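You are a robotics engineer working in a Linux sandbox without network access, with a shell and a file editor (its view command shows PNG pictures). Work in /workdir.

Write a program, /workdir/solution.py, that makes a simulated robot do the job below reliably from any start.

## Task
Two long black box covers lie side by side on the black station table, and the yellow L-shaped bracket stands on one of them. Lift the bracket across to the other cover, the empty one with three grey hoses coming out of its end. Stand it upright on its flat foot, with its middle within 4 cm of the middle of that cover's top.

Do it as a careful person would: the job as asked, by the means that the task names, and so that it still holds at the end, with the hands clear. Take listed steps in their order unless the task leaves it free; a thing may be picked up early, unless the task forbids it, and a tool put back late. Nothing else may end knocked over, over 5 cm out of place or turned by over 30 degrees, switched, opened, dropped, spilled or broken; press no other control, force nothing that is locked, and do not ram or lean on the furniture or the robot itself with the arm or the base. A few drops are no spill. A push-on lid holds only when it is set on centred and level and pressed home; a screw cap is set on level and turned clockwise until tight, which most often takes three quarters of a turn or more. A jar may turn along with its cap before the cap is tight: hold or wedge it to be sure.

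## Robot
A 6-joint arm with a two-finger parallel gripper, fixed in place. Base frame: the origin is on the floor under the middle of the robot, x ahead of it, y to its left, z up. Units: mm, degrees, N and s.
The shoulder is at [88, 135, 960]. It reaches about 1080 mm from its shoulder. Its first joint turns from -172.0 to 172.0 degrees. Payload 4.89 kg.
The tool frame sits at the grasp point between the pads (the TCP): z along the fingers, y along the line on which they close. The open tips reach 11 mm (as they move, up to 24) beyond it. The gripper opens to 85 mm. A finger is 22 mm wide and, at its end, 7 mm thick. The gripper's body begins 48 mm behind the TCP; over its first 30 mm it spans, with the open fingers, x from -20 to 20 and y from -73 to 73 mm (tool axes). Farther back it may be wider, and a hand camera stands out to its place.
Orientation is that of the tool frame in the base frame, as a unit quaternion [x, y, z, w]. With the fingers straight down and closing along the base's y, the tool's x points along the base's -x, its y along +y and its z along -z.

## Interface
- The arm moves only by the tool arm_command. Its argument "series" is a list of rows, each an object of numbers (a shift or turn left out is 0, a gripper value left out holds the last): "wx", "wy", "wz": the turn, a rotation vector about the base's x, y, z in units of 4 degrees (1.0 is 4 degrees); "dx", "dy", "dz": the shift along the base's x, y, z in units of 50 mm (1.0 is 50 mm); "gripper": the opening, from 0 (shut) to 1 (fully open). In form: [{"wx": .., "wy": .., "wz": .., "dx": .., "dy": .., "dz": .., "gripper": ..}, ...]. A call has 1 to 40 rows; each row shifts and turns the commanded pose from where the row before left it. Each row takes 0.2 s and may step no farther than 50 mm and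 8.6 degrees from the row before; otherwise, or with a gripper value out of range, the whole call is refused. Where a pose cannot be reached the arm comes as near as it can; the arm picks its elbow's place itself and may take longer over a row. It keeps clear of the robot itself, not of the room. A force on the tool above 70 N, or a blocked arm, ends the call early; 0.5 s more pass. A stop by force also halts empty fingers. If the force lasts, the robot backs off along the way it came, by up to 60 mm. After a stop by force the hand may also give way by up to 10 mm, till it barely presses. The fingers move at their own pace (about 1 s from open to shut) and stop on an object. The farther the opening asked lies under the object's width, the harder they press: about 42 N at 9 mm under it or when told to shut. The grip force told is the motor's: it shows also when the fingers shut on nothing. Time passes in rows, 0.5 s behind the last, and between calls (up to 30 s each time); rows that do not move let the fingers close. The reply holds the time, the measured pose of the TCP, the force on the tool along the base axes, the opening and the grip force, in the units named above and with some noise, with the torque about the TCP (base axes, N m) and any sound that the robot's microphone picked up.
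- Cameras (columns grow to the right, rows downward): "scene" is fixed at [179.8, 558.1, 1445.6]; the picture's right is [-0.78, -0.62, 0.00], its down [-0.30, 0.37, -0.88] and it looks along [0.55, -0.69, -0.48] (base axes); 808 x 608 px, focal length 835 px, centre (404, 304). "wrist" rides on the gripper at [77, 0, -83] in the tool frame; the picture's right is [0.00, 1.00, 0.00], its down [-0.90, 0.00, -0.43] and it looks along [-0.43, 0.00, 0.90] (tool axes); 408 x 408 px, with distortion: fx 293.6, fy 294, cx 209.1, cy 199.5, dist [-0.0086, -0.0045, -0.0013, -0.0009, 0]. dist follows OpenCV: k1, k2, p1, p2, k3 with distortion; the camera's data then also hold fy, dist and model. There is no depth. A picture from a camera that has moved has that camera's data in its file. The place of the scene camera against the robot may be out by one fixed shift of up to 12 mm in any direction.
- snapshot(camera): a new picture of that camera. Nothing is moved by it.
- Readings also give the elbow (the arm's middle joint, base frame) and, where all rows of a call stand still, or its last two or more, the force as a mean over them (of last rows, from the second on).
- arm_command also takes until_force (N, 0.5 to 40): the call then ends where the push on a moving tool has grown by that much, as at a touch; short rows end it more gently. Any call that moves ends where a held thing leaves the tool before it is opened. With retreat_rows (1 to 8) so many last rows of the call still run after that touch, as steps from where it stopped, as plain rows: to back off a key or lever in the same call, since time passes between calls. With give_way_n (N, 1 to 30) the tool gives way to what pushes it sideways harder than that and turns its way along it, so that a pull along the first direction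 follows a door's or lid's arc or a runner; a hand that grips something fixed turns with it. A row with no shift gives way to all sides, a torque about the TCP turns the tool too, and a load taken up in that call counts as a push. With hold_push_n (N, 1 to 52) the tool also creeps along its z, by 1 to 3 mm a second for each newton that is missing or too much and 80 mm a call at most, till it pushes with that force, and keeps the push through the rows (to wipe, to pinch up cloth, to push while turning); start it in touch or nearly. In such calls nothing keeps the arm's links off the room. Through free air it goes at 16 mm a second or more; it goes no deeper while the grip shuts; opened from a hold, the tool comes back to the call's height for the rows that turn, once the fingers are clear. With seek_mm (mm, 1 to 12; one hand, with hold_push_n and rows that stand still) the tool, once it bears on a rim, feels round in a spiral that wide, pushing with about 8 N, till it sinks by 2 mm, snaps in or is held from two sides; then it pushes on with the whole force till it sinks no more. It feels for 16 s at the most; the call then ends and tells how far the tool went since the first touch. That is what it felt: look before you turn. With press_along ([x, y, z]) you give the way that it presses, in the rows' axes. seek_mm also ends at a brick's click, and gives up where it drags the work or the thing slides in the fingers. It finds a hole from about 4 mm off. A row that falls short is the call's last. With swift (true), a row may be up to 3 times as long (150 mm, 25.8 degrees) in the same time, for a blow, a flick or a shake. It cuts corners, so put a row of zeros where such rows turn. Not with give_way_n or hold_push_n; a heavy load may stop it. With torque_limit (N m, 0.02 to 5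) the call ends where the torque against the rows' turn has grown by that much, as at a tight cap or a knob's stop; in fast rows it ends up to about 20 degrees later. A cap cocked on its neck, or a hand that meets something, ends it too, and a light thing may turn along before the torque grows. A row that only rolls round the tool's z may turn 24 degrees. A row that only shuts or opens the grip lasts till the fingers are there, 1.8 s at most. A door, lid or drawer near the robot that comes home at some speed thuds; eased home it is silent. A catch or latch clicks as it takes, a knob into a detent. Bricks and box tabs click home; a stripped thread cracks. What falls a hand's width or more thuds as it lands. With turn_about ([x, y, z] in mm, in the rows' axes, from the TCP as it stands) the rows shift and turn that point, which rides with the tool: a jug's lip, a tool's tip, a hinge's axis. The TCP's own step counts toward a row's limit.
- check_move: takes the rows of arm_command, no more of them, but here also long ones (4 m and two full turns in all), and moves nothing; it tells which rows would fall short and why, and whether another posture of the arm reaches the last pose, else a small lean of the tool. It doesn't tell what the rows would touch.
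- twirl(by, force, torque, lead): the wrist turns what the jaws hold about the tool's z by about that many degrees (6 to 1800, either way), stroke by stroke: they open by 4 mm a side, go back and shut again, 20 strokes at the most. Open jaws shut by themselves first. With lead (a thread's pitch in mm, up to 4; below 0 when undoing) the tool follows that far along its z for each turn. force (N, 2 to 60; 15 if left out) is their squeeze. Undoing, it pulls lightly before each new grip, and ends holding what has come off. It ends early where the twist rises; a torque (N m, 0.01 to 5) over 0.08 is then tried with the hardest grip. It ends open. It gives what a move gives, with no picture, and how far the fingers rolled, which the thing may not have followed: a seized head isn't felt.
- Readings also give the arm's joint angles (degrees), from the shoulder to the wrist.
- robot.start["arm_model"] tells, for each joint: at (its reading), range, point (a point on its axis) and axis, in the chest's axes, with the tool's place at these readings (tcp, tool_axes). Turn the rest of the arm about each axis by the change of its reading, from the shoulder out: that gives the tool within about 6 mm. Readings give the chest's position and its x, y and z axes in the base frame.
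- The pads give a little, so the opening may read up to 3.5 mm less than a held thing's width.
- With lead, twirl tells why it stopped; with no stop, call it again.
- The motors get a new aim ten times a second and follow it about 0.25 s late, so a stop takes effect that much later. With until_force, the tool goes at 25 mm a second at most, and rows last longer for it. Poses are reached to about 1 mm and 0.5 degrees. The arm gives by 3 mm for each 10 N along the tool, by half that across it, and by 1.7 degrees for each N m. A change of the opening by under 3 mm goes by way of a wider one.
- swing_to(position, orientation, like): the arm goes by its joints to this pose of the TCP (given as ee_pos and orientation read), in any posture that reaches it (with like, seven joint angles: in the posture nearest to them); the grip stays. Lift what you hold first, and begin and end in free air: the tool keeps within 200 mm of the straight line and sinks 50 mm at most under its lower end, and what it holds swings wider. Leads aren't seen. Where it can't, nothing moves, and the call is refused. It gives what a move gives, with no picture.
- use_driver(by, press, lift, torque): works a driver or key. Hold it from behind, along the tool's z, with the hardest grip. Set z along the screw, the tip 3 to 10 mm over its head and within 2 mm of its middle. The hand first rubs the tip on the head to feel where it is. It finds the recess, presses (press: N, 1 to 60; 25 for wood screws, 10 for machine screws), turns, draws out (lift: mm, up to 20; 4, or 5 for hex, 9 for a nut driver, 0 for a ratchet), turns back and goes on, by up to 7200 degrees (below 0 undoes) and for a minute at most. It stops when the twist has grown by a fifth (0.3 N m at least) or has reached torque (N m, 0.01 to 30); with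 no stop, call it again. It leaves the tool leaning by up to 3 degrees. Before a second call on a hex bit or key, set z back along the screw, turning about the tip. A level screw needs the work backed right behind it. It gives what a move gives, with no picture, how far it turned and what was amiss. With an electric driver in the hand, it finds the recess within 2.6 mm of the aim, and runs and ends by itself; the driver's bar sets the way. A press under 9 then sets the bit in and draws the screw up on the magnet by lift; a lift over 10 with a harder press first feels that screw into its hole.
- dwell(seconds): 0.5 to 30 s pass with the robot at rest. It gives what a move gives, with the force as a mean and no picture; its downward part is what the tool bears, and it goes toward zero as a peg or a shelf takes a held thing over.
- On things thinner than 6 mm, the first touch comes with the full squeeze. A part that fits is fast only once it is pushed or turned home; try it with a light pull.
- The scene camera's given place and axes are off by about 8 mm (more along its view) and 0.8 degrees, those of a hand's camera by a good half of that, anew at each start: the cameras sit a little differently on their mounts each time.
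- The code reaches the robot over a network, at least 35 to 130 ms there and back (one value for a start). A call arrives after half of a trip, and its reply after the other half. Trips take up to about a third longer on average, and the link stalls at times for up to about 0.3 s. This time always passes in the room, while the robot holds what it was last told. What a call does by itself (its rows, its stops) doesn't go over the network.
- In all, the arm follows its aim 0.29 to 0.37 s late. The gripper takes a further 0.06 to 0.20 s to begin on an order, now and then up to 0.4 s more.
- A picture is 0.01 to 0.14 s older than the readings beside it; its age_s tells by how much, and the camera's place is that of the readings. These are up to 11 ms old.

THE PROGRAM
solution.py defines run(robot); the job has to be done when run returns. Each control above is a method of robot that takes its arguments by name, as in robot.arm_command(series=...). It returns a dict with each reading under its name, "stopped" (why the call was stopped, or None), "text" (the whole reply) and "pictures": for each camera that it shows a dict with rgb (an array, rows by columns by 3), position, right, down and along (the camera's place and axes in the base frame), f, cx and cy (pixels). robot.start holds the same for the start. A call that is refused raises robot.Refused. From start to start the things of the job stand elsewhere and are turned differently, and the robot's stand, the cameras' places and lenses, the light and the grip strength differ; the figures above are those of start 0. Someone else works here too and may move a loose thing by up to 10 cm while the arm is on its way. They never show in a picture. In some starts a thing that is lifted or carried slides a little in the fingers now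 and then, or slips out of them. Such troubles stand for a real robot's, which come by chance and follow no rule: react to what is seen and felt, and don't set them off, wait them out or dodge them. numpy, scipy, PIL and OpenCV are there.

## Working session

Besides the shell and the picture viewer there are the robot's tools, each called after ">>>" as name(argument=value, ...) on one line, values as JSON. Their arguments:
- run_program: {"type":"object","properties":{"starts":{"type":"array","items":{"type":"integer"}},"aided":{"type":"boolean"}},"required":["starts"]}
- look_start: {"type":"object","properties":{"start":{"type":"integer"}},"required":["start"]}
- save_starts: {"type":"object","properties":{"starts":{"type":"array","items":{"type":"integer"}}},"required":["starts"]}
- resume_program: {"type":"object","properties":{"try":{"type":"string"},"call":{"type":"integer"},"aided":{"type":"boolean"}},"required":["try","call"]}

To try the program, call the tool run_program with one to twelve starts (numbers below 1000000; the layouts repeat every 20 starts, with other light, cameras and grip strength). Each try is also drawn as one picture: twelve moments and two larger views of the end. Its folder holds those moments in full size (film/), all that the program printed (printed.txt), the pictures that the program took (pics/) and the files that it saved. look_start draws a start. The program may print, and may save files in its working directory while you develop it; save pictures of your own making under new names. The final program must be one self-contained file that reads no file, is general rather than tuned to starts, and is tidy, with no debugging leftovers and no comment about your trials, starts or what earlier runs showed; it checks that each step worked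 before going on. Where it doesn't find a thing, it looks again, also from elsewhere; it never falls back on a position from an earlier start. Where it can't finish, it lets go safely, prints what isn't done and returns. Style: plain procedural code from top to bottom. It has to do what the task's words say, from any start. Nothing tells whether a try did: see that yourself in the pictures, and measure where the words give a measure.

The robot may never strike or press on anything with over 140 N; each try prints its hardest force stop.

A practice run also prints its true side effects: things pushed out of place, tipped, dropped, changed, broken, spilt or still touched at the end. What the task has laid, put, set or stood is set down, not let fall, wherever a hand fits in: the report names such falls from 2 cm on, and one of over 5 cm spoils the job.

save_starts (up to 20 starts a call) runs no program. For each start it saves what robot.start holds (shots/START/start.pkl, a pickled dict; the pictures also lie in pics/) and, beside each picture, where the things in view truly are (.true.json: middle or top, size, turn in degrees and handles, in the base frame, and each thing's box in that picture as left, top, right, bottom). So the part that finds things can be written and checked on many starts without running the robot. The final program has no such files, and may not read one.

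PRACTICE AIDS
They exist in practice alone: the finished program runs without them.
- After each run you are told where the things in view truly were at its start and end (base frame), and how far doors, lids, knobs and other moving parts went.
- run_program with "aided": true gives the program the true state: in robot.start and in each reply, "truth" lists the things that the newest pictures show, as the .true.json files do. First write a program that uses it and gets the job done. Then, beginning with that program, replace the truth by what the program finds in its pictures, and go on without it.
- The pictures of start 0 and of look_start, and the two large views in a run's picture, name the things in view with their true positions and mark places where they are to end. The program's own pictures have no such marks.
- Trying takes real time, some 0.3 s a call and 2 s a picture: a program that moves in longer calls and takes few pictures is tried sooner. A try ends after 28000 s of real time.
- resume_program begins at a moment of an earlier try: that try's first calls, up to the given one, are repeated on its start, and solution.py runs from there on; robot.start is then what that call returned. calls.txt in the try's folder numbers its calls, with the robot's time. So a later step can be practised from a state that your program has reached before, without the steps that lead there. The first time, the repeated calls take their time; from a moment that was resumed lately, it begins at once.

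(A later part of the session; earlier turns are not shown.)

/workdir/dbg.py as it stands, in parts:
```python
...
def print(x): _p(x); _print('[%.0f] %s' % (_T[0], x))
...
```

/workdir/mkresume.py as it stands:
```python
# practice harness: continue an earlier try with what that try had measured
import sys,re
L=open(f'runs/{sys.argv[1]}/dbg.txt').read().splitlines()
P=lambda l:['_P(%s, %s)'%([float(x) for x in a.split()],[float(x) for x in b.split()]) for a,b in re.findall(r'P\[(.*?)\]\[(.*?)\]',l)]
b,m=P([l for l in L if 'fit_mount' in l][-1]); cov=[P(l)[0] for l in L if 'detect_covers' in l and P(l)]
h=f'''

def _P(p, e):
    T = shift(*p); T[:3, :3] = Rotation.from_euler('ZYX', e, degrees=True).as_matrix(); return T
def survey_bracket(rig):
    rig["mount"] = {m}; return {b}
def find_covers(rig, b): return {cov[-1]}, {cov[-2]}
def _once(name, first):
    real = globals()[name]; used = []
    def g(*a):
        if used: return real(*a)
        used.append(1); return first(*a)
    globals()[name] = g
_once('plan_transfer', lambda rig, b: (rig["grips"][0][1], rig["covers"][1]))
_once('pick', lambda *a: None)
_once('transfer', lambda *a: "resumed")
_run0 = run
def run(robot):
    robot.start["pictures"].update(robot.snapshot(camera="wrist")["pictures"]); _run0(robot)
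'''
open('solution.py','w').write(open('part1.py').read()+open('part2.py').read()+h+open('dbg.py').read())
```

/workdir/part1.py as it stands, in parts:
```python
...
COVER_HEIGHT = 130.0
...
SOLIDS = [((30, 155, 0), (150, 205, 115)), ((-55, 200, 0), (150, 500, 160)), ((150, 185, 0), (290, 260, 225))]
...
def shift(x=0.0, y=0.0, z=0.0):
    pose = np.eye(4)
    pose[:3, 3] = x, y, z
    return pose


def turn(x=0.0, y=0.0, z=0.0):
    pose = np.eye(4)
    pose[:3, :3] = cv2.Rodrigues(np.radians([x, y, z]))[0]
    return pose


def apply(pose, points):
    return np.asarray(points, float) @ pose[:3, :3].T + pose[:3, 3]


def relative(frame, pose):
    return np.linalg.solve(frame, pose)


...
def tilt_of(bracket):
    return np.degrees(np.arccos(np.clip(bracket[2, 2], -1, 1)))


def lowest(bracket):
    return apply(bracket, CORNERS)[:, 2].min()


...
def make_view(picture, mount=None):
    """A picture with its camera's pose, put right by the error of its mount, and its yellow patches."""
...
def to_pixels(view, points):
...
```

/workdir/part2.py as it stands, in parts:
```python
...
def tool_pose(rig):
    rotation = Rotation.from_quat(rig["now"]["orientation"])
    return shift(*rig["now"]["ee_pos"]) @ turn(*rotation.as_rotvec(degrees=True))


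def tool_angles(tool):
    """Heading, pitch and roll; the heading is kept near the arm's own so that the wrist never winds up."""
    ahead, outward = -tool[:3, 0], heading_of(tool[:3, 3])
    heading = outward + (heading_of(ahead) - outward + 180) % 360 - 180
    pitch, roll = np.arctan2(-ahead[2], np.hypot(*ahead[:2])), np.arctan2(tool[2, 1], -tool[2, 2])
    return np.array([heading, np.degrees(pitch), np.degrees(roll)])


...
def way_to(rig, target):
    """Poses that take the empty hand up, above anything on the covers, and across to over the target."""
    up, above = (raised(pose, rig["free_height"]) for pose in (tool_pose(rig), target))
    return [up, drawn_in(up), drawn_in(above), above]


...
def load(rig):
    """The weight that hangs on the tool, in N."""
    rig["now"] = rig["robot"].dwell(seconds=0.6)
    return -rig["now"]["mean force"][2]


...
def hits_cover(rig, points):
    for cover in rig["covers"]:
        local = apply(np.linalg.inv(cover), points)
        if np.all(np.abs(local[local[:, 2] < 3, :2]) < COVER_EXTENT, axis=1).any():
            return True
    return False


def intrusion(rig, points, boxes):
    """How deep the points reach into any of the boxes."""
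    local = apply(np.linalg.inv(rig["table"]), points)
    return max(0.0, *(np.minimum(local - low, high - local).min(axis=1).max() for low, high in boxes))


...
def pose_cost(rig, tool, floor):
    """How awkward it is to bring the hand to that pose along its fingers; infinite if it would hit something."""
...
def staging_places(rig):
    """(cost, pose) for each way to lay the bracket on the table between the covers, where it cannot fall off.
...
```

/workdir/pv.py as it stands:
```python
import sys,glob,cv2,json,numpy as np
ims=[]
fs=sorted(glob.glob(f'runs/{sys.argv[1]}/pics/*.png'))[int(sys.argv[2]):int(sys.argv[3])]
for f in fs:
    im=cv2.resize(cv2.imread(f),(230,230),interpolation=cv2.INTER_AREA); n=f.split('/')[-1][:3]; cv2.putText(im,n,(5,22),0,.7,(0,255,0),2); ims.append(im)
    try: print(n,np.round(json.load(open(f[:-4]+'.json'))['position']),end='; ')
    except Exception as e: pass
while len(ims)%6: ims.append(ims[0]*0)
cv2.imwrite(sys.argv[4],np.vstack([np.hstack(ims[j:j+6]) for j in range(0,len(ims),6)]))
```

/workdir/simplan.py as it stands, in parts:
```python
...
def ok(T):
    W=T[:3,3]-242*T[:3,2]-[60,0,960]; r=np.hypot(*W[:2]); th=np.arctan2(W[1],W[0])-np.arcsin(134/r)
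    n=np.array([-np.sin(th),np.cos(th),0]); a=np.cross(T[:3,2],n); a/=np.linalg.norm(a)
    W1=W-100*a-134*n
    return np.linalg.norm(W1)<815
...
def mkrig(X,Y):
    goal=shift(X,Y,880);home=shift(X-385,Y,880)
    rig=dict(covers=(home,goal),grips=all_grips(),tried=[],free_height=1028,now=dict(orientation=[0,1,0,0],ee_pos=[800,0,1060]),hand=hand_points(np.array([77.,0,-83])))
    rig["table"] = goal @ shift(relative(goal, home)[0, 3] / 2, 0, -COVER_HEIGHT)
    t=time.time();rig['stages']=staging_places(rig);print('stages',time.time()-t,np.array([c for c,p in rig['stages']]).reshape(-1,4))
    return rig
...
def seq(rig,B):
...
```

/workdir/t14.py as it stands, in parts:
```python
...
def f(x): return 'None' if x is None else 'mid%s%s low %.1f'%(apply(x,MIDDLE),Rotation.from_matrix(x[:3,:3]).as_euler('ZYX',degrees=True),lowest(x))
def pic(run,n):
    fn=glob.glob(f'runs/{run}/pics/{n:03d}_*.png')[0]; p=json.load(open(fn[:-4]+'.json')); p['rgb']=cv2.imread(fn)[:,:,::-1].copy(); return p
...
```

>>> run_program(starts=[7000,7001,7002,7003,7004,7005,7006,7007,7008,7009,7010,7011])

```text
start 7000: the program ran to its end; ended at 78 s after 62 calls; force stops 0; side effects: none; picture: runs/024_start7000/film.png
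truly, at the start (base frame, mm): yellow bracket middle [569.0, 107.0, 928.0], turned 102.0 degrees; right black cover top [990.0, -30.0, 880.0], turned 0.0 degrees; top chuck jaw middle [880.0, 151.0, 849.0], slid to 0.0 (shut 0.0, open 12.0); left chuck jaw middle [854.0, 151.0, 804.0], slid to 0.0 (shut 0.0, open 12.0)
truly, at the end (base frame, mm): yellow bracket middle [991.0, -31.0, 928.0], turned 180.0 degrees; right black cover top [990.0, -30.0, 880.0], turned 0.0 degrees; top chuck jaw middle [880.0, 151.0, 849.0], slid to 0.0 (shut 0.0, open 12.0); left chuck jaw middle [854.0, 151.0, 804.0], slid to 0.0 (shut 0.0, open 12.0); right chuck jaw middle [907.0, 151.0, 804.0], slid to 0.0 (shut 0.0, open 12.0)
truly, parts that move: top chuck jaw slides from 0 (shut) to 12 (open) mm: 0 at the start, 0 to 0 on the way, 0 at the end; left chuck jaw slides from 0 (shut) to 12 (open) mm: 0 at the start, 0 to 0 on the way, 0 at the end; right chuck jaw slides from 0 (shut) to 12 (open) mm: 0 at the start, 0 to 0 on the way, 0 at the end
Looking again: the bracket does not show where it was.
Done: the bracket stands 0 mm from the middle of the other cover.

start 7001: the program ran to its end; ended at 108 s after 96 calls; force stops 0; side effects: none; picture: runs/024_start7001/film.png
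truly, at the start (base frame, mm): yellow bracket middle [498.0, -310.0, 928.0], turned -93.0 degrees; right black cover top [643.0, -686.0, 880.0], turned -45.0 degrees; brass spigot middle [-40.0, -540.0, 783.0], turned -45.0 degrees; brass spigot middle [11.0, -590.0, 783.0], turned -45.0 degrees; parts pallet middle [33.0, -568.0, 765.0], turned -45.0 degrees; steel spigot middle [-91.0, -489.0, 783.0], turned -45.0 degrees; steel spigot middle [-37.0, -639.0, 783.0], turned -45.0 degrees; hand brush middle [-232.0, -503.0, 789.0], turned 45.0 degrees
truly, at the end (base frame, mm): yellow bracket middle [643.0, -686.0, 928.0], turned -46.0 degrees; right black cover top [643.0, -686.0, 880.0], turned -45.0 degrees; top chuck jaw middle [694.0, -480.0, 849.0], slid to 0.0 (shut 0.0, open 12.0); left chuck jaw middle [675.0, -462.0, 804.0], slid to 0.0 (shut 0.0, open 12.0); right chuck jaw middle [713.0, -499.0, 804.0], slid to 0.0 (shut 0.0, open 12.0)
truly, parts that move: top chuck jaw slides from 0 (shut) to 12 (open) mm: 0 at the start, 0 to 0 on the way, 0 at the end; left chuck jaw slides from 0 (shut) to 12 (open) mm: 0 at the start, 0 to 0 on the way, 0 at the end; right chuck jaw slides from 0 (shut) to 12 (open) mm: 0 at the start, 0 to 0 on the way, 0 at the end
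Looking again: the bracket does not show where it was.
Correcting: the bracket has moved in the fingers.
Looking again: the bracket moved in the fingers and was put back down.
Done: the bracket stands 1 mm from the middle of the other cover.

start 7002: the program ran to its end; ended at 68 s after 56 calls; force stops 0; side effects: bracket tipped; bracket was dropped, not set down; picture: runs/024_start7002/film.png
truly, at the start (base frame, mm): yellow bracket middle [630.0, 126.0, 928.0], turned 13.0 degrees; right black cover top [990.0, 20.0, 880.0], turned 0.0 degrees
truly, at the end (base frame, mm): yellow bracket middle [770.0, 172.0, 791.0], turned 79.0 degrees; right black cover top [990.0, 20.0, 880.0], turned 0.0 degrees; top chuck jaw middle [880.0, 201.0, 849.0], slid to 0.0 (shut 0.0, open 12.0); left chuck jaw middle [854.0, 201.0, 804.0], slid to 0.0 (shut 0.0, open 12.0); right chuck jaw middle [907.0, 201.0, 804.0], slid to 0.0 (shut 0.0, open 12.0); red reject bin middle [907.0, 403.0, 819.0], turned 0.0 degrees
truly, parts that move: top chuck jaw slides from 0 (shut) to 12 (open) mm: 0 at the start, 0 to 0 on the way, 0 at the end; left chuck jaw slides from 0 (shut) to 12 (open) mm: 0 at the start, 0 to 0 on the way, 0 at the end; right chuck jaw slides from 0 (shut) to 12 (open) mm: 0 at the start, 0 to 0 on the way, 0 at the end
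Looking again: the bracket slipped out of the fingers on the way.
Not done: no safe grip reaches the bracket as it lies.

start 7003: the program ran to its end; ended at 77 s after 73 calls; force stops 0; side effects: none; picture: runs/024_start7003/film.png
truly, at the start (base frame, mm): yellow bracket middle [668.0, 136.0, 928.0], turned 114.0 degrees; right black cover top [1040.0, 20.0, 880.0], turned 0.0 degrees
truly, at the end (base frame, mm): yellow bracket middle [1042.0, 20.0, 928.0], turned -180.0 degrees; right black cover top [1040.0, 20.0, 880.0], turned 0.0 degrees; top chuck jaw middle [930.0, 201.0, 849.0], slid to 0.0 (shut 0.0, open 12.0); left chuck jaw middle [904.0, 201.0, 804.0], slid to 0.0 (shut 0.0, open 12.0); right chuck jaw middle [957.0, 201.0, 804.0], slid to 0.0 (shut 0.0, open 12.0)
truly, parts that move: top chuck jaw slides from 0 (shut) to 12 (open) mm: 0 at the start, 0 to 0 on the way, 0 at the end; left chuck jaw slides from 0 (shut) to 12 (open) mm: 0 at the start, 0 to 0 on the way, 0 at the end; right chuck jaw slides from 0 (shut) to 12 (open) mm: 0 at the start, 0 to 0 on the way, 0 at the end
Looking again: the bracket does not show where it was.
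Done: the bracket stands 1 mm from the middle of the other cover.

start 7004: the program ran to its end; ended at 94 s after 72 calls; force stops 0; side effects: none; picture: runs/024_start7004/film.png
truly, at the start (base frame, mm): yellow bracket middle [581.0, 89.0, 928.0], turned -86.0 degrees; right black cover top [990.0, -30.0, 880.0], turned 0.0 degrees; parts pallet middle [475.0, -378.0, 765.0], turned 0.0 degrees
truly, at the end (base frame, mm): yellow bracket middle [988.0, -31.0, 928.0], turned 179.0 degrees; right black cover top [990.0, -30.0, 880.0], turned 0.0 degrees; top chuck jaw middle [880.0, 151.0, 849.0], slid to 0.0 (shut 0.0, open 12.0); left chuck jaw middle [854.0, 151.0, 804.0], slid to 0.0 (shut 0.0, open 12.0); right chuck jaw middle [907.0, 151.0, 804.0], slid to 0.0 (shut 0.0, open 12.0)
truly, parts that move: top chuck jaw slides from 0 (shut) to 12 (open) mm: 0 at the start, 0 to 0 on the way, 0 at the end; left chuck jaw slides from 0 (shut) to 12 (open) mm: 0 at the start, 0 to 0 on the way, 0 at the end; right chuck jaw slides from 0 (shut) to 12 (open) mm: 0 at the start, 0 to 0 on the way, 0 at the end
Looking again: the fingers do not bear the bracket after the lift.
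Done: the bracket stands 1 mm from the middle of the other cover.

start 7005: the program ran to its end; ended at 67 s after 57 calls; force stops 0; side effects: none; picture: runs/024_start7005/film.png
truly, at the start (base frame, mm): yellow bracket middle [453.0, -312.0, 928.0], turned -180.0 degrees; right black cover top [644.0, -686.0, 880.0], turned -45.0 degrees
truly, at the end (base frame, mm): yellow bracket middle [640.0, -687.0, 928.0], turned 137.0 degrees; right black cover top [644.0, -686.0, 880.0], turned -45.0 degrees; top chuck jaw middle [694.0, -480.0, 849.0], slid to 0.0 (shut 0.0, open 12.0); left chuck jaw middle [676.0, -461.0, 804.0], slid to 0.0 (shut 0.0, open 12.0); right chuck jaw middle [713.0, -499.0, 804.0], slid to 0.0 (shut 0.0, open 12.0)
truly, parts that move: top chuck jaw slides from 0 (shut) to 12 (open) mm: 0 at the start, 0 to 0 on the way, 0 at the end; left chuck jaw slides from 0 (shut) to 12 (open) mm: 0 at the start, 0 to 0 on the way, 0 at the end; right chuck jaw slides from 0 (shut) to 12 (open) mm: 0 at the start, 0 to 0 on the way, 0 at the end
Looking again: the bracket does not show where it was.
Correcting: the bracket has moved in the fingers.
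Done: the bracket stands 3 mm from the middle of the other cover.

start 7006: the program ran to its end; ended at 126 s after 117 calls; force stops 0; side effects: none; picture: runs/024_start7006/film.png
truly, at the start (base frame, mm): yellow bracket middle [652.0, 60.0, 928.0], turned 19.0 degrees; right black cover top [1040.0, -30.0, 880.0], turned 0.0 degrees; parts pallet middle [525.0, -378.0, 765.0], turned 0.0 degrees; brass spigot middle [525.0, -410.0, 783.0], turned 0.0 degrees; brass spigot middle [453.0, -410.0, 783.0], turned 0.0 degrees; steel spigot middle [525.0, -478.0, 783.0], turned 0.0 degrees; steel spigot middle [381.0, -410.0, 783.0], turned 0.0 degrees
truly, at the end (base frame, mm): yellow bracket middle [1036.0, -30.0, 928.0], turned 0.0 degrees; right black cover top [1040.0, -30.0, 880.0], turned 0.0 degrees; top chuck jaw middle [930.0, 151.0, 849.0], slid to 0.0 (shut 0.0, open 12.0); left chuck jaw middle [904.0, 151.0, 804.0], slid to 0.0 (shut 0.0, open 12.0); right chuck jaw middle [957.0, 151.0, 804.0], slid to 0.0 (shut 0.0, open 12.0)
truly, parts that move: top chuck jaw slides from 0 (shut) to 12 (open) mm: 0 at the start, 0 to 0 on the way, 0 at the end; left chuck jaw slides from 0 (shut) to 12 (open) mm: 0 at the start, 0 to 0 on the way, 0 at the end; right chuck jaw slides from 0 (shut) to 12 (open) mm: 0 at the start, 0 to 0 on the way, 0 at the end
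Correcting: the bracket has moved in the fingers.
Looking again: the bracket moved in the fingers and was put back down.
Looking again: the fingers do not bear the bracket after the lift.
Done: the bracket stands 3 mm from the middle of the other cover.

start 7007: the program ran to its end; ended at 75 s after 73 calls; force stops 0; side effects: none; picture: runs/024_start7007/film.png
truly, at the start (base frame, mm): yellow bracket middle [644.0, 98.0, 928.0], turned -123.0 degrees; right black cover top [1040.0, -30.0, 880.0], turned 0.0 degrees; brass spigot middle [453.0, -410.0, 783.0], turned 0.0 degrees; brass spigot middle [525.0, -410.0, 783.0], turned 0.0 degrees; steel spigot middle [453.0, -478.0, 783.0], turned 0.0 degrees; steel spigot middle [381.0, -410.0, 783.0], turned 0.0 degrees; steel spigot middle [525.0, -478.0, 783.0], turned 0.0 degrees; steel spigot middle [381.0, -478.0, 783.0], turned 0.0 degrees; parts pallet middle [525.0, -378.0, 765.0], turned 0.0 degrees; hand brush middle [291.0, -520.0, 789.0], turned 90.0 degrees
truly, at the end (base frame, mm): yellow bracket middle [1038.0, -31.0, 928.0], turned -179.0 degrees; right black cover top [1040.0, -30.0, 880.0], turned 0.0 degrees; top chuck jaw middle [930.0, 151.0, 849.0], slid to 0.0 (shut 0.0, open 12.0); left chuck jaw middle [904.0, 151.0, 804.0], slid to 0.0 (shut 0.0, open 12.0); right chuck jaw middle [957.0, 151.0, 804.0], slid to 0.0 (shut 0.0, open 12.0)
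truly, parts that move: top chuck jaw slides from 0 (shut) to 12 (open) mm: 0 at the start, 0 to 0 on the way, 0 at the end; left chuck jaw slides from 0 (shut) to 12 (open) mm: 0 at the start, 0 to 0 on the way, 0 at the end; right chuck jaw slides from 0 (shut) to 12 (open) mm: 0 at the start, 0 to 0 on the way, 0 at the end
Looking again: the bracket does not show where it was.
Done: the bracket stands 2 mm from the middle of the other cover.

start 7008: the program ran to its end; ended at 62 s after 48 calls; force stops 0; side effects: none; picture: runs/024_start7008/film.png
truly, at the start (base frame, mm): yellow bracket middle [597.0, 88.0, 928.0], turned 27.0 degrees; right black cover top [990.0, -30.0, 880.0], turned 0.0 degrees; brass spigot middle [475.0, -410.0, 783.0], turned 0.0 degrees; parts pallet middle [475.0, -378.0, 765.0], turned 0.0 degrees; brass spigot middle [403.0, -410.0, 783.0], turned 0.0 degrees; steel spigot middle [475.0, -478.0, 783.0], turned 0.0 degrees; steel spigot middle [403.0, -478.0, 783.0], turned 0.0 degrees
truly, at the end (base frame, mm): yellow bracket middle [991.0, -30.0, 928.0], turned -1.0 degrees; right black cover top [990.0, -30.0, 880.0], turned 0.0 degrees; top chuck jaw middle [880.0, 151.0, 849.0], slid to 0.0 (shut 0.0, open 12.0); left chuck jaw middle [854.0, 151.0, 804.0], slid to 0.0 (shut 0.0, open 12.0); right chuck jaw middle [907.0, 151.0, 804.0], slid to 0.0 (shut 0.0, open 12.0)
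truly, parts that move: top chuck jaw slides from 0 (shut) to 12 (open) mm: 0 at the start, 0 to 0 on the way, 0 at the end; left chuck jaw slides from 0 (shut) to 12 (open) mm: 0 at the start, 0 to 0 on the way, 0 at the end; right chuck jaw slides from 0 (shut) to 12 (open) mm: 0 at the start, 0 to 0 on the way, 0 at the end
Done: the bracket stands 1 mm from the middle of the other cover.

start 7009: the program ran to its end; ended at 65 s after 56 calls; force stops 0; side effects: none; picture: runs/024_start7009/film.png
truly, at the start (base frame, mm): yellow bracket middle [657.0, 122.0, 928.0], turned 143.0 degrees; right black cover top [1040.0, -30.0, 880.0], turned 0.0 degrees
truly, at the end (base frame, mm): yellow bracket middle [1042.0, -33.0, 928.0], turned 180.0 degrees; right black cover top [1040.0, -30.0, 880.0], turned 0.0 degrees; top chuck jaw middle [930.0, 151.0, 849.0], slid to 0.0 (shut 0.0, open 12.0); left chuck jaw middle [904.0, 151.0, 804.0], slid to 0.0 (shut 0.0, open 12.0); right chuck jaw middle [957.0, 151.0, 804.0], slid to 0.0 (shut 0.0, open 12.0)
truly, parts that move: top chuck jaw slides from 0 (shut) to 12 (open) mm: 0 at the start, 0 to 0 on the way, 0 at the end; left chuck jaw slides from 0 (shut) to 12 (open) mm: 0 at the start, 0 to 0 on the way, 0 at the end; right chuck jaw slides from 0 (shut) to 12 (open) mm: 0 at the start, 0 to 0 on the way, 0 at the end
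Done: the bracket stands 3 mm from the middle of the other cover.

start 7010: the program ran to its end; ended at 62 s after 48 calls; force stops 0; side effects: none; picture: runs/024_start7010/film.png
truly, at the start (base frame, mm): yellow bracket middle [635.0, 101.0, 928.0], turned -71.0 degrees; right black cover top [990.0, -30.0, 880.0], turned 0.0 degrees
truly, at the end (base frame, mm): yellow bracket middle [990.0, -32.0, 928.0], turned -1.0 degrees; right black cover top [990.0, -30.0, 880.0], turned 0.0 degrees; top chuck jaw middle [880.0, 151.0, 849.0], slid to 0.0 (shut 0.0, open 12.0); left chuck jaw middle [854.0, 151.0, 804.0], slid to 0.0 (shut 0.0, open 12.0); right chuck jaw middle [907.0, 151.0, 804.0], slid to 0.0 (shut 0.0, open 12.0)
truly, parts that move: top chuck jaw slides from 0 (shut) to 12 (open) mm: 0 at the start, 0 to 0 on the way, 0 at the end; left chuck jaw slides from 0 (shut) to 12 (open) mm: 0 at the start, 0 to 0 on the way, 0 at the end; right chuck jaw slides from 0 (shut) to 12 (open) mm: 0 at the start, 0 to 0 on the way, 0 at the end
Done: the bracket stands 2 mm from the middle of the other cover.

start 7011: the program ran to its end; ended at 70 s after 50 calls; force stops 0; side effects: none; picture: runs/024_start7011/film.png
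truly, at the start (base frame, mm): yellow bracket middle [644.0, 138.0, 928.0], turned -87.0 degrees; right black cover top [990.0, -30.0, 880.0], turned 0.0 degrees
truly, at the end (base frame, mm): yellow bracket middle [990.0, -33.0, 928.0], turned -179.0 degrees; right black cover top [990.0, -30.0, 880.0], turned 0.0 degrees; top chuck jaw middle [880.0, 151.0, 849.0], slid to 0.0 (shut 0.0, open 12.0); left chuck jaw middle [854.0, 151.0, 804.0], slid to 0.0 (shut 0.0, open 12.0); right chuck jaw middle [907.0, 151.0, 804.0], slid to 0.0 (shut 0.0, open 12.0)
truly, parts that move: top chuck jaw slides from 0 (shut) to 12 (open) mm: 0 at the start, 0 to 0 on the way, 0 at the end; left chuck jaw slides from 0 (shut) to 12 (open) mm: 0 at the start, 0 to 0 on the way, 0 at the end; right chuck jaw slides from 0 (shut) to 12 (open) mm: 0 at the start, 0 to 0 on the way, 0 at the end
Done: the bracket stands 1 mm from the middle of the other cover.
```

View /workdir/runs/024_start7002/film.png

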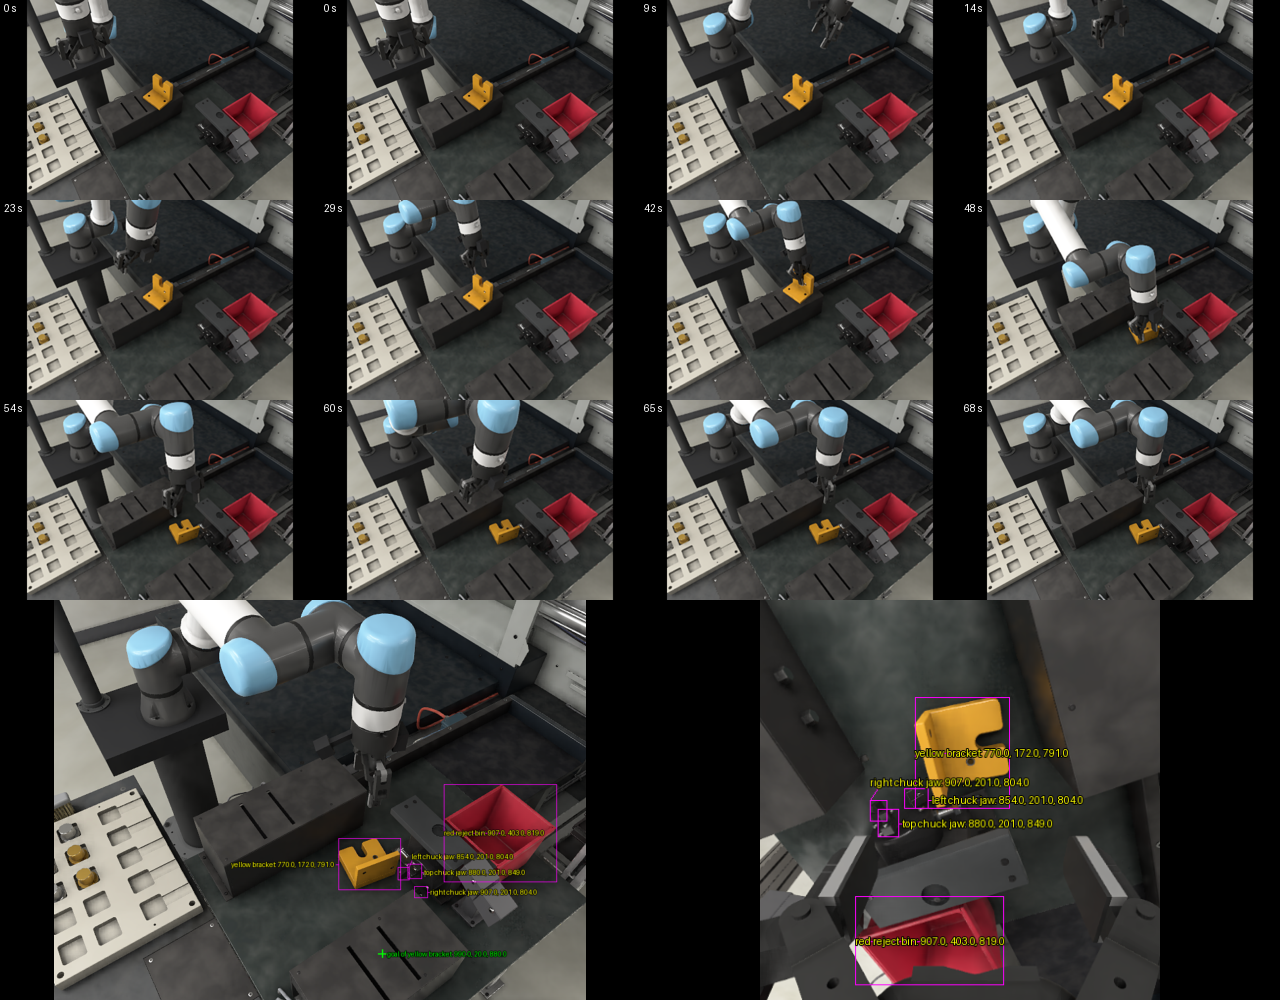

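```bash
cd /workdir && cp solution.py clean_024.py; cp part1.py part1_v6.py; cp part2.py part2_v6.py; python pv.py 024_start7002 2 60 z.png; echo; sed -n 22,60p runs/024_start7002/calls.txt | tr '\n' ';'
```

```text
001 [1176. -236. 1654.]; 004 [ 541.  229. 1252.]; 008 [ 646.  168. 1291.]; 011 [ 534.  101. 1266.]; 015 [ 813.   10. 1170.]; 019 [ 614.   20. 1256.]; 028 [ 506.  132. 1095.]; 030 [ 513.  133. 1062.]; 033 [530. 137. 999.]; 038 [ 531.  136. 1043.]; 044 [ 753.   78. 1150.]; 049 [ 749.   19. 1251.]; 054 [ 734.   80. 1122.]; 
22 26.7 s arm_command;23 29.3 s arm_command;24 29.5 s snapshot;25 32.2 s arm_command;26 32.4 s snapshot;27 36.4 s arm_command;28 36.6 s snapshot;29 38.7 s arm_command;30 40.5 s arm_command;31 41.7 s dwell;32 41.9 s snapshot;33 45.4 s arm_command;34 47.6 s arm_command;35 50.0 s arm_command;36 50.2 s check_move;37 50.4 s snapshot;38 54.4 s arm_command;39 54.6 s check_move;40 58.9 s arm_command;41 59.0 s snapshot;42 60.0 s check_move;43 65.0 s arm_command;44 65.1 s snapshot;45 66.1 s check_move;46 66.3 s check_move;47 66.5 s check_move;48 66.6 s check_move;49 66.8 s check_move;50 66.9 s check_move;51 67.1 s check_move;52 67.3 s check_move;53 67.4 s check_move;54 67.6 s check_move;55 67.8 s check_move;56 67.9 s check_move;
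```

View /workdir/z.png

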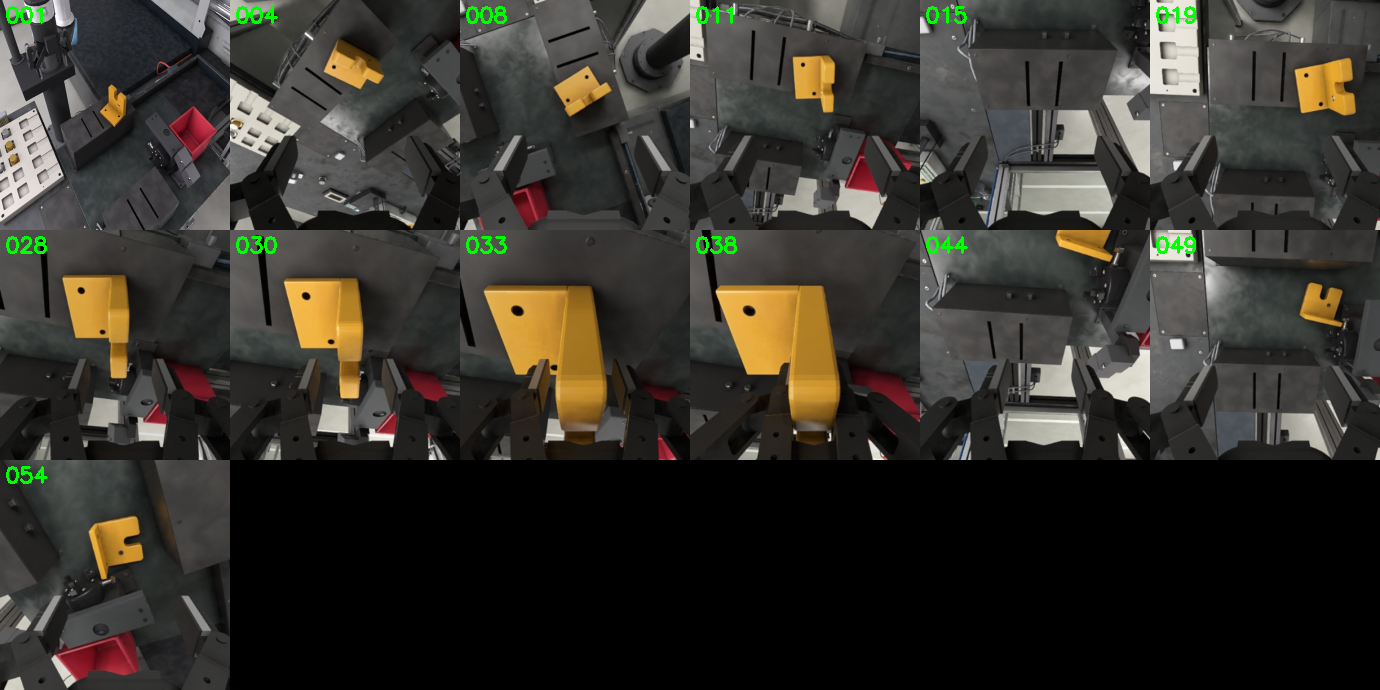

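```bash
cd /workdir && cat > t19.py <<'EOF'
import sys
sys.argv=['','024_start7002','49','54']
exec(open('mkresume2.py').read().split("A=lambda")[0])
B=p; H,G=home,goal
exec(open('simplan.py').read().split("if __name__")[0])
rig=mkrig(990,20); rig['covers']=(H,G); rig["table"] = G @ shift(relative(G, H)[0, 3] / 2, 0, -COVER_HEIGHT); rig['stages']=staging_places(rig)
print(f(relative(rig['table'],B)))
for i,(c,g) in enumerate(rig['grips']):
    T=B@g; pc=pose_cost(rig,T,lowest(B))
    if pc<np.inf:
        before=T@shift(z=-110)
        print(i,c,round(pc),g[:3,3],T[:3,3],tool_angles(T),[ok(x) for x in way_to(rig,before)+[before,T]],[k for k,(pcst,pl) in enumerate(rig['stages']) if pcst+pose_cost(rig,pl@g,lowest(pl))<np.inf])
    elif 180-tilt_of(T)<50:
        pts=np.vstack([apply(T @ shift(z=-back), rig["hand"]) for back in (0, 50, 100)])
        print('    no',i,c,g[:3,3],tool_angles(T),'cover',hits_cover(rig,pts),'solids',[round(intrusion(rig,pts,[s])) for s in SOLIDS],'floor %.0f'%(pts[:,2].min()-lowest(B)))
print(seq(rig,B))
pickle.dump((B,H,G),open('t19.pkl','wb'))
EOF
python t19.py | sed 's/np.True_/1/g;s/np.False_/0/g'
```

```text
0.9836442118886337 mid[631.1 127.3 929.7][13. -0. -0.] low 881.7 [ -2.2   2.1 -13.3]
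[992.1  21.3 881.7] [607.1  17.3 881.7]
49 1.00 mid[770.6 173.7 791.8][ 79.    0.  -89.8] low 750.6
54 1.00 mid[770.1 172.6 792. ][ 78.8   0.2 -89.8] low 750.6
stages 0.591242790222168 [[ 603.1  300.   603.   300. ]
 [ 999.   695.9  998.9  695.9]
 [ 999.   695.9  998.9  695.9]
 [1777.8 1434.8 1777.9 1434.8]
 [2234.9 3137.6 2234.8    inf]
 [1248.  1845.1 1248.  1845.1]]
mid[-29.5 151.3  40.2][ 78.8   0.2 -89.8] low -1.1
    no 2 20 [-0. -7.  5.] [78.8  0.2  0.2] cover False solids [0, 0, 0] floor 26
    no 3 20 [-0. -7.  5.] [-101.2   -0.2   -0.2] cover False solids [0, 40, 0] floor 26
6 20 17 [-0.3 -7.   5. ] [812.3 164.  798.8] [ 78.8 -14.8   0.2] [1, 1, 1, 1, 1, 1] [13, 15]
    no 7 20 [-0.3 -7.   5. ] [-101.2   14.8   -0.2] cover False solids [0, 18, 0] floor 24
    no 10 20 [ 0.3 -7.   5. ] [78.9 15.2  0.2] cover False solids [14, 16, 0] floor 24
    no 11 20 [ 0.3 -7.   5. ] [-101.1  -15.2   -0.2] cover False solids [14, 66, 0] floor 24
    no 14 20 [-0.4 -6.9  5. ] [ 78.8 -24.8   0.2] cover False solids [2, 0, 0] floor 23
    no 15 20 [-0.4 -6.9  5. ] [-101.2   24.8   -0.2] cover False solids [2, 3, 0] floor 23
    no 18 20 [ 0.4 -6.9  5. ] [78.9 25.2  0.2] cover False solids [22, 30, 0] floor 23
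    no 19 20 [ 0.4 -6.9  5. ] [-101.1  -25.2   -0.2] cover False solids [22, 76, 0] floor 23
    no 22 20 [ -3.5 -11.    5. ] [ 78.7 -34.8   0.2] cover False solids [2, 0, 0] floor 28
    no 23 20 [ -3.5 -11.    5. ] [-101.3   34.8   -0.2] cover False solids [2, 0, 0] floor 28
    no 26 20 [  3.5 -11.    5. ] [78.9 35.2  0.2] cover False solids [25, 45, 0] floor 28
    no 27 20 [  3.5 -11.    5. ] [-101.1  -35.2   -0.2] cover False solids [25, 78, 0] floor 28
    no 30 20 [-10.7 -16.7   5. ] [ 78.7 -44.8   0.2] cover False solids [0, 0, 0] floor 34
    no 31 20 [-10.7 -16.7   5. ] [-101.3   44.8   -0.2] cover False solids [0, 0, 0] floor 34
    no 34 20 [ 10.7 -16.7   5. ] [79.  45.2  0.2] cover False solids [25, 58, 0] floor 34
    no 35 20 [ 10.7 -16.7   5. ] [-101.   -45.2   -0.2] cover False solids [25, 79, 0] floor 34
    no 84 300 [31. 14. 79.] [-11.2  15.2  -0.2] cover True solids [0, 48, 0] floor 3
    no 85 300 [31. 14. 79.] [168.8 -15.2   0.2] cover False solids [25, 48, 0] floor 3
    no 86 300 [31. 16. 83.] [-11.2   0.2  -0.2] cover True solids [0, 30, 0] floor 3
    no 87 300 [31. 16. 83.] [168.8  -0.2   0.2] cover False solids [18, 30, 0] floor 3
    no 88 300 [31. 14. 85.] [-11.1 -14.8  -0.2] cover True solids [0, 21, 0] floor 3
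    no 89 300 [31. 14. 85.] [168.9  14.8   0.2] cover True solids [0, 21, 0] floor 3
    no 90 300 [31. 14. 86.] [-10.9 -44.8  -0.3] cover True solids [0, 18, 0] floor 4
    no 91 300 [31. 14. 86.] [169.1  44.8   0.3] cover True solids [0, 18, 0] floor 4
    no 108 300 [-31.  14.  79.] [-11.2  15.2  -0.2] cover True solids [0, 0, 0] floor 3
109 300 20 [-31.  14.  79.] [733.6 148.1 778.2] [168.8 -15.2   0.2] [1, 1, 1, 1, 1, 1] [12, 14, 15]
    no 110 300 [-31.  16.  83.] [-11.2   0.2  -0.2] cover True solids [0, 0, 0] floor 3
    no 111 300 [-31.  16.  83.] [168.8  -0.2   0.2] cover True solids [0, 0, 0] floor 3
    no 112 300 [-31.  14.  85.] [-11.1 -14.8  -0.2] cover True solids [0, 0, 0] floor 3
    no 113 300 [-31.  14.  85.] [168.9  14.8   0.2] cover True solids [0, 0, 0] floor 3
    no 114 300 [-31.  14.  86.] [-10.9 -44.8  -0.3] cover True solids [0, 0, 0] floor 4
    no 115 300 [-31.  14.  86.] [169.1  44.8   0.3] cover True solids [0, 0, 0] floor 4
B -f> B -f> E -p> E -p60> goal
```

```bash
cd /workdir && python mkresume2.py 024_start7002
```

```text
0.9836442118886337 mid[631.1 127.3 929.7][13. -0. -0.] low 881.7 [ -2.2   2.1 -13.3]
[992.1  21.3 881.7] [607.1  17.3 881.7]
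```

>>> resume_program(try="024_start7002", call=33)

```text
start 7002: the program ran to its end; ended at 68 s after 18 calls; force stops 0; side effects: bracket tipped; bracket was dropped, not set down; picture: runs/025_start7002/film.png
truly, at the start (base frame, mm): yellow bracket middle [630.0, 126.0, 928.0], turned 13.0 degrees; right black cover top [990.0, 20.0, 880.0], turned 0.0 degrees
truly, at the end (base frame, mm): yellow bracket middle [770.0, 172.0, 791.0], turned 79.0 degrees; right black cover top [990.0, 20.0, 880.0], turned 0.0 degrees; top chuck jaw middle [880.0, 201.0, 849.0], slid to 0.0 (shut 0.0, open 12.0); left chuck jaw middle [854.0, 201.0, 804.0], slid to 0.0 (shut 0.0, open 12.0); right chuck jaw middle [907.0, 201.0, 804.0], slid to 0.0 (shut 0.0, open 12.0); red reject bin middle [907.0, 403.0, 819.0], turned 0.0 degrees
truly, parts that move: top chuck jaw slides from 0 (shut) to 12 (open) mm: 0 at the start, 0 to 0 on the way, 0 at the end; left chuck jaw slides from 0 (shut) to 12 (open) mm: 0 at the start, 0 to 0 on the way, 0 at the end; right chuck jaw slides from 0 (shut) to 12 (open) mm: 0 at the start, 0 to 0 on the way, 0 at the end
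[0] Looking again: resumed.
[66] Not done: no safe grip reaches the bracket as it lies.
```

```bash
cd /workdir && cp clean_024.py solution.py; cat > t20.py <<'EOF'
import pickle,sys,warnings;warnings.simplefilter('ignore')
exec(open('part1.py').read()+open('part2.py').read())
np.set_printoptions(suppress=True,precision=0)
L=pickle.load(open('runs/025_start7002/log.pkl','rb'))
for i,(n,k,r) in enumerate(L):
    if 'ee_pos' in r: T=tool_pose({'now':r}); print(i,n,T[:3,3],tool_angles(T),r['joint angles'])
    if n=='check_move' and i>12:
        print(i,r['text'][:500])
        U=T.copy()
        for j,row in enumerate(k['series']):
            U[:3,3]+=50*np.array([row.get(a,0) for a in('dx','dy','dz')]); U[:3,:3]=turn(*[4*row.get(a,0) for a in('wx','wy','wz')])[:3,:3]@U[:3,:3]
            if len(k['series'])<12: print('    ',j+1,U[:3,3],tool_angles(U))
EOF
python t20.py
```

```text
0 start [879.  83. 983.] [  4. -15.  -0.] [-4.1, 39.8, 0.0, 64.2, 118.6, 88.2, -7.8]
2 arm_command [877.  84. 982.] [  4. -15.  -0.] [-4.1, 39.7, 0.0, 64.4, 118.7, 88.2, -7.8]
3 arm_command [ 849.   83. 1089.] [  4. -15.  -0.] [-4.3, 32.9, 0.0, 59.7, 107.2, 88.1, -8.0]
6 arm_command [ 849.   83. 1089.] [  4. -15.  -0.] [-4.3, 33.0, 0.0, 59.7, 107.2, 88.1, -8.0]
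8 arm_command [ 811.   19. 1154.] [ 2. 10. -0.] [-8.3, 56.0, 0.0, 1.2, 47.6, 91.8, -9.9]
11 arm_command [ 765.  150. 1037.] [68.  0.  0.] [1.3, 31.1, 0.0, 65.3, 96.2, 90.0, -66.3]
13 would fall short: row 8, 9 (row 8: joint 6 at its end (1 is at the shoulder); short by 51.0 mm and 1.0 degrees; another posture of the arm reaches the last pose)
14 every row is in reach
     1 [ 648.  127. 1037.] [68.  0.  0.]
     2 [ 648.  124. 1034.] [118.  -8.   0.]
     3 [ 649.  122. 1030.] [169. -15.   0.]
     4 [ 762.  143. 1030.] [169. -15.   0.]
     5 [762. 143. 884.] [169. -15.   0.]
     6 [734. 148. 778.] [169. -15.   0.]
     7 [734. 148. 778.] [169. -15.   0.]
15 would fall short: row 8, 9 (row 8: joint 6 at its end (1 is at the shoulder); short by 51.0 mm and 1.0 degrees; another posture of the arm reaches the last pose)
16 every row is in reach
     1 [ 648.  127. 1037.] [68.  0.  0.]
     2 [ 648.  124. 1034.] [118.  -8.   0.]
     3 [ 649.  122. 1030.] [169. -15.   0.]
     4 [ 762.  143. 1030.] [169. -15.   0.]
     5 [762. 143. 884.] [169. -15.   0.]
     6 [734. 148. 778.] [169. -15.   0.]
     7 [734. 148. 778.] [169. -15.   0.]
17 would fall short: row 8, 9 (row 8: joint 6 at its end (1 is at the shoulder); short by 51.0 mm and 1.0 degrees; another posture of the arm reaches the last pose)
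18 every row is in reach
     1 [ 648.  127. 1037.] [68.  0.  0.]
     2 [ 648.  124. 1034.] [118.  -8.   0.]
     3 [ 649.  122. 1030.] [169. -15.   0.]
     4 [ 762.  143. 1030.] [169. -15.   0.]
     5 [762. 143. 884.] [169. -15.   0.]
     6 [734. 148. 778.] [169. -15.   0.]
     7 [734. 148. 778.] [169. -15.   0.]
```

```bash
cd /workdir && python - <<'EOF'
import pickle,json,glob
s=pickle.load(open('shots/0/start.pkl','rb')); print(s['arm_model'])
seen=set()
for fn in sorted(glob.glob('shots/0/pics/*.true.json')+glob.glob('shots/0/*.true.json')):
    d=json.load(open(fn))
    for t in (d if isinstance(d,list) else d.get('things',d)): print(t)
EOF
cat > t21.py <<'EOF'
import sys
sys.argv=['','024_start7002']
exec(open('mkresume2.py').read().split("A=lambda")[0])
import re
table=shift(990-192.5,20,750)
def draw(v,table,K):
    im=cv2.resize(v['rgb'][:,:,::-1].copy(),None,fx=K,fy=K,interpolation=cv2.INTER_CUBIC); im=(255*(im/255)**0.6).astype(np.uint8)
    for (lo,hi),col in zip(SOLIDS,[(0,0,255),(0,255,0),(255,0,0),(255,0,255),(0,255,255),(255,255,0)]):
        C=np.array(list(itertools.product(*zip(lo,hi))),float)
        for i,j in itertools.combinations(range(8),2):
            if np.count_nonzero(C[i]!=C[j])==1:
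                P=(to_pixels(v,apply(table,np.linspace(C[i],C[j],8)))+.5)*K; cv2.polylines(im,[P.astype(np.int32)],False,col,1,cv2.LINE_AA)
    c=(to_pixels(v,apply(table,(60,190,80)))+.5)*K
    return cv2.getRectSubPix(im,(700,700),tuple(c))
def _P(p, e):
    T = shift(*p); T[:3, :3] = Rotation.from_euler('ZYX', e, degrees=True).as_matrix(); return T
q,cov,m9,b9=pickle.load(open('t11.pkl','rb')); L=pickle.load(open('runs/016_start109/log.pkl','rb')); t9=shift(1040-192.5,-30,750)
ims=[draw(make_view(pic(run,54),m),table,3),draw(make_view(L[78][2]['pictures']['wrist'],m9),t9,3),draw(make_view(L[75][2]['pictures']['wrist'],m9),t9,3),draw(make_view(L[85][2]['pictures']['scene']),t9,3)]
cv2.imwrite('z.png',np.vstack([np.hstack(ims[:2]),np.hstack(ims[2:])]))
EOF
python t21.py
```

```text
{'at': [-11.52, 3.15, 0.0, 85.43, 88.58, 90.01, -11.54], 'range': [[-170.0, 170.0], [-95.0, 112.0], [0.0, 0.0], [2.0, 164.0], [-66.0, 273.0], [-170.0, 170.0], [-175.0, 175.0]], 'point': [[60.0, 0.0, 0.0], [87.6, 135.2, 0.0], [87.6, 135.2, 0.0], [84.3, 2.2, 424.4], [468.2, -76.1, 434.1], [493.6, 48.4, 434.1], [591.6, 28.4, 334.1]], 'axis': [[0.0, 0.0, 1.0], [0.1997, 0.9798, 0.0], [0.0, 0.0, 0.0], [0.1997, 0.9798, 0.0], [-0.1997, -0.9798, 0.0], [-0.9799, 0.1997, -0.0001], [0.0001, -0.0001, -1.0]], 'slides': [False, False, False, False, False, False, False], 'tcp': [591.6, 28.4, 192.1], 'tool_axes': [[-1.0, -0.0003, -0.0001], [-0.0003, 1.0, -0.0001], [0.0001, -0.0001, -1.0]]}
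{'name': 'yellow bracket', 'centre': [569.0, 107.0, 928.0], 'size': [100.0, 82.0, 96.0], 'yaw': 102.0, 'tilt': 0, 'foot_top_z': [880.0, 976.0], 'box': [305, 415, 431, 566]}
{'name': 'right black cover', 'top': [990.0, -30.0, 880.0], 'size': [120.0, 240.0], 'yaw': 0.0}
{'name': 'top chuck jaw', 'centre': [880.0, 151.0, 849.0], 'moves': 'slides', 'axis': [0.0, 0.0, -1.0], 'now': 0.0, 'shut_open': [0.0, 12.0], 'box': [119, 432, 145, 450]}
{'name': 'yellow bracket', 'centre': [569.0, 107.0, 928.0], 'size': [100.0, 82.0, 96.0], 'yaw': 102.0, 'tilt': 0, 'foot_top_z': [880.0, 976.0], 'box': [230, 60, 355, 151]}
{'name': 'right black cover', 'top': [990.0, -30.0, 880.0], 'size': [120.0, 240.0], 'yaw': 0.0}
{'name': 'top chuck jaw', 'centre': [880.0, 151.0, 849.0], 'moves': 'slides', 'axis': [0.0, 0.0, -1.0], 'now': 0.0, 'shut_open': [0.0, 12.0], 'box': [272, 286, 288, 300]}
0.9836442118886337 mid[631.1 127.3 929.7][13. -0. -0.] low 881.7 [ -2.2   2.1 -13.3]
[992.1  21.3 881.7] [607.1  17.3 881.7]
```

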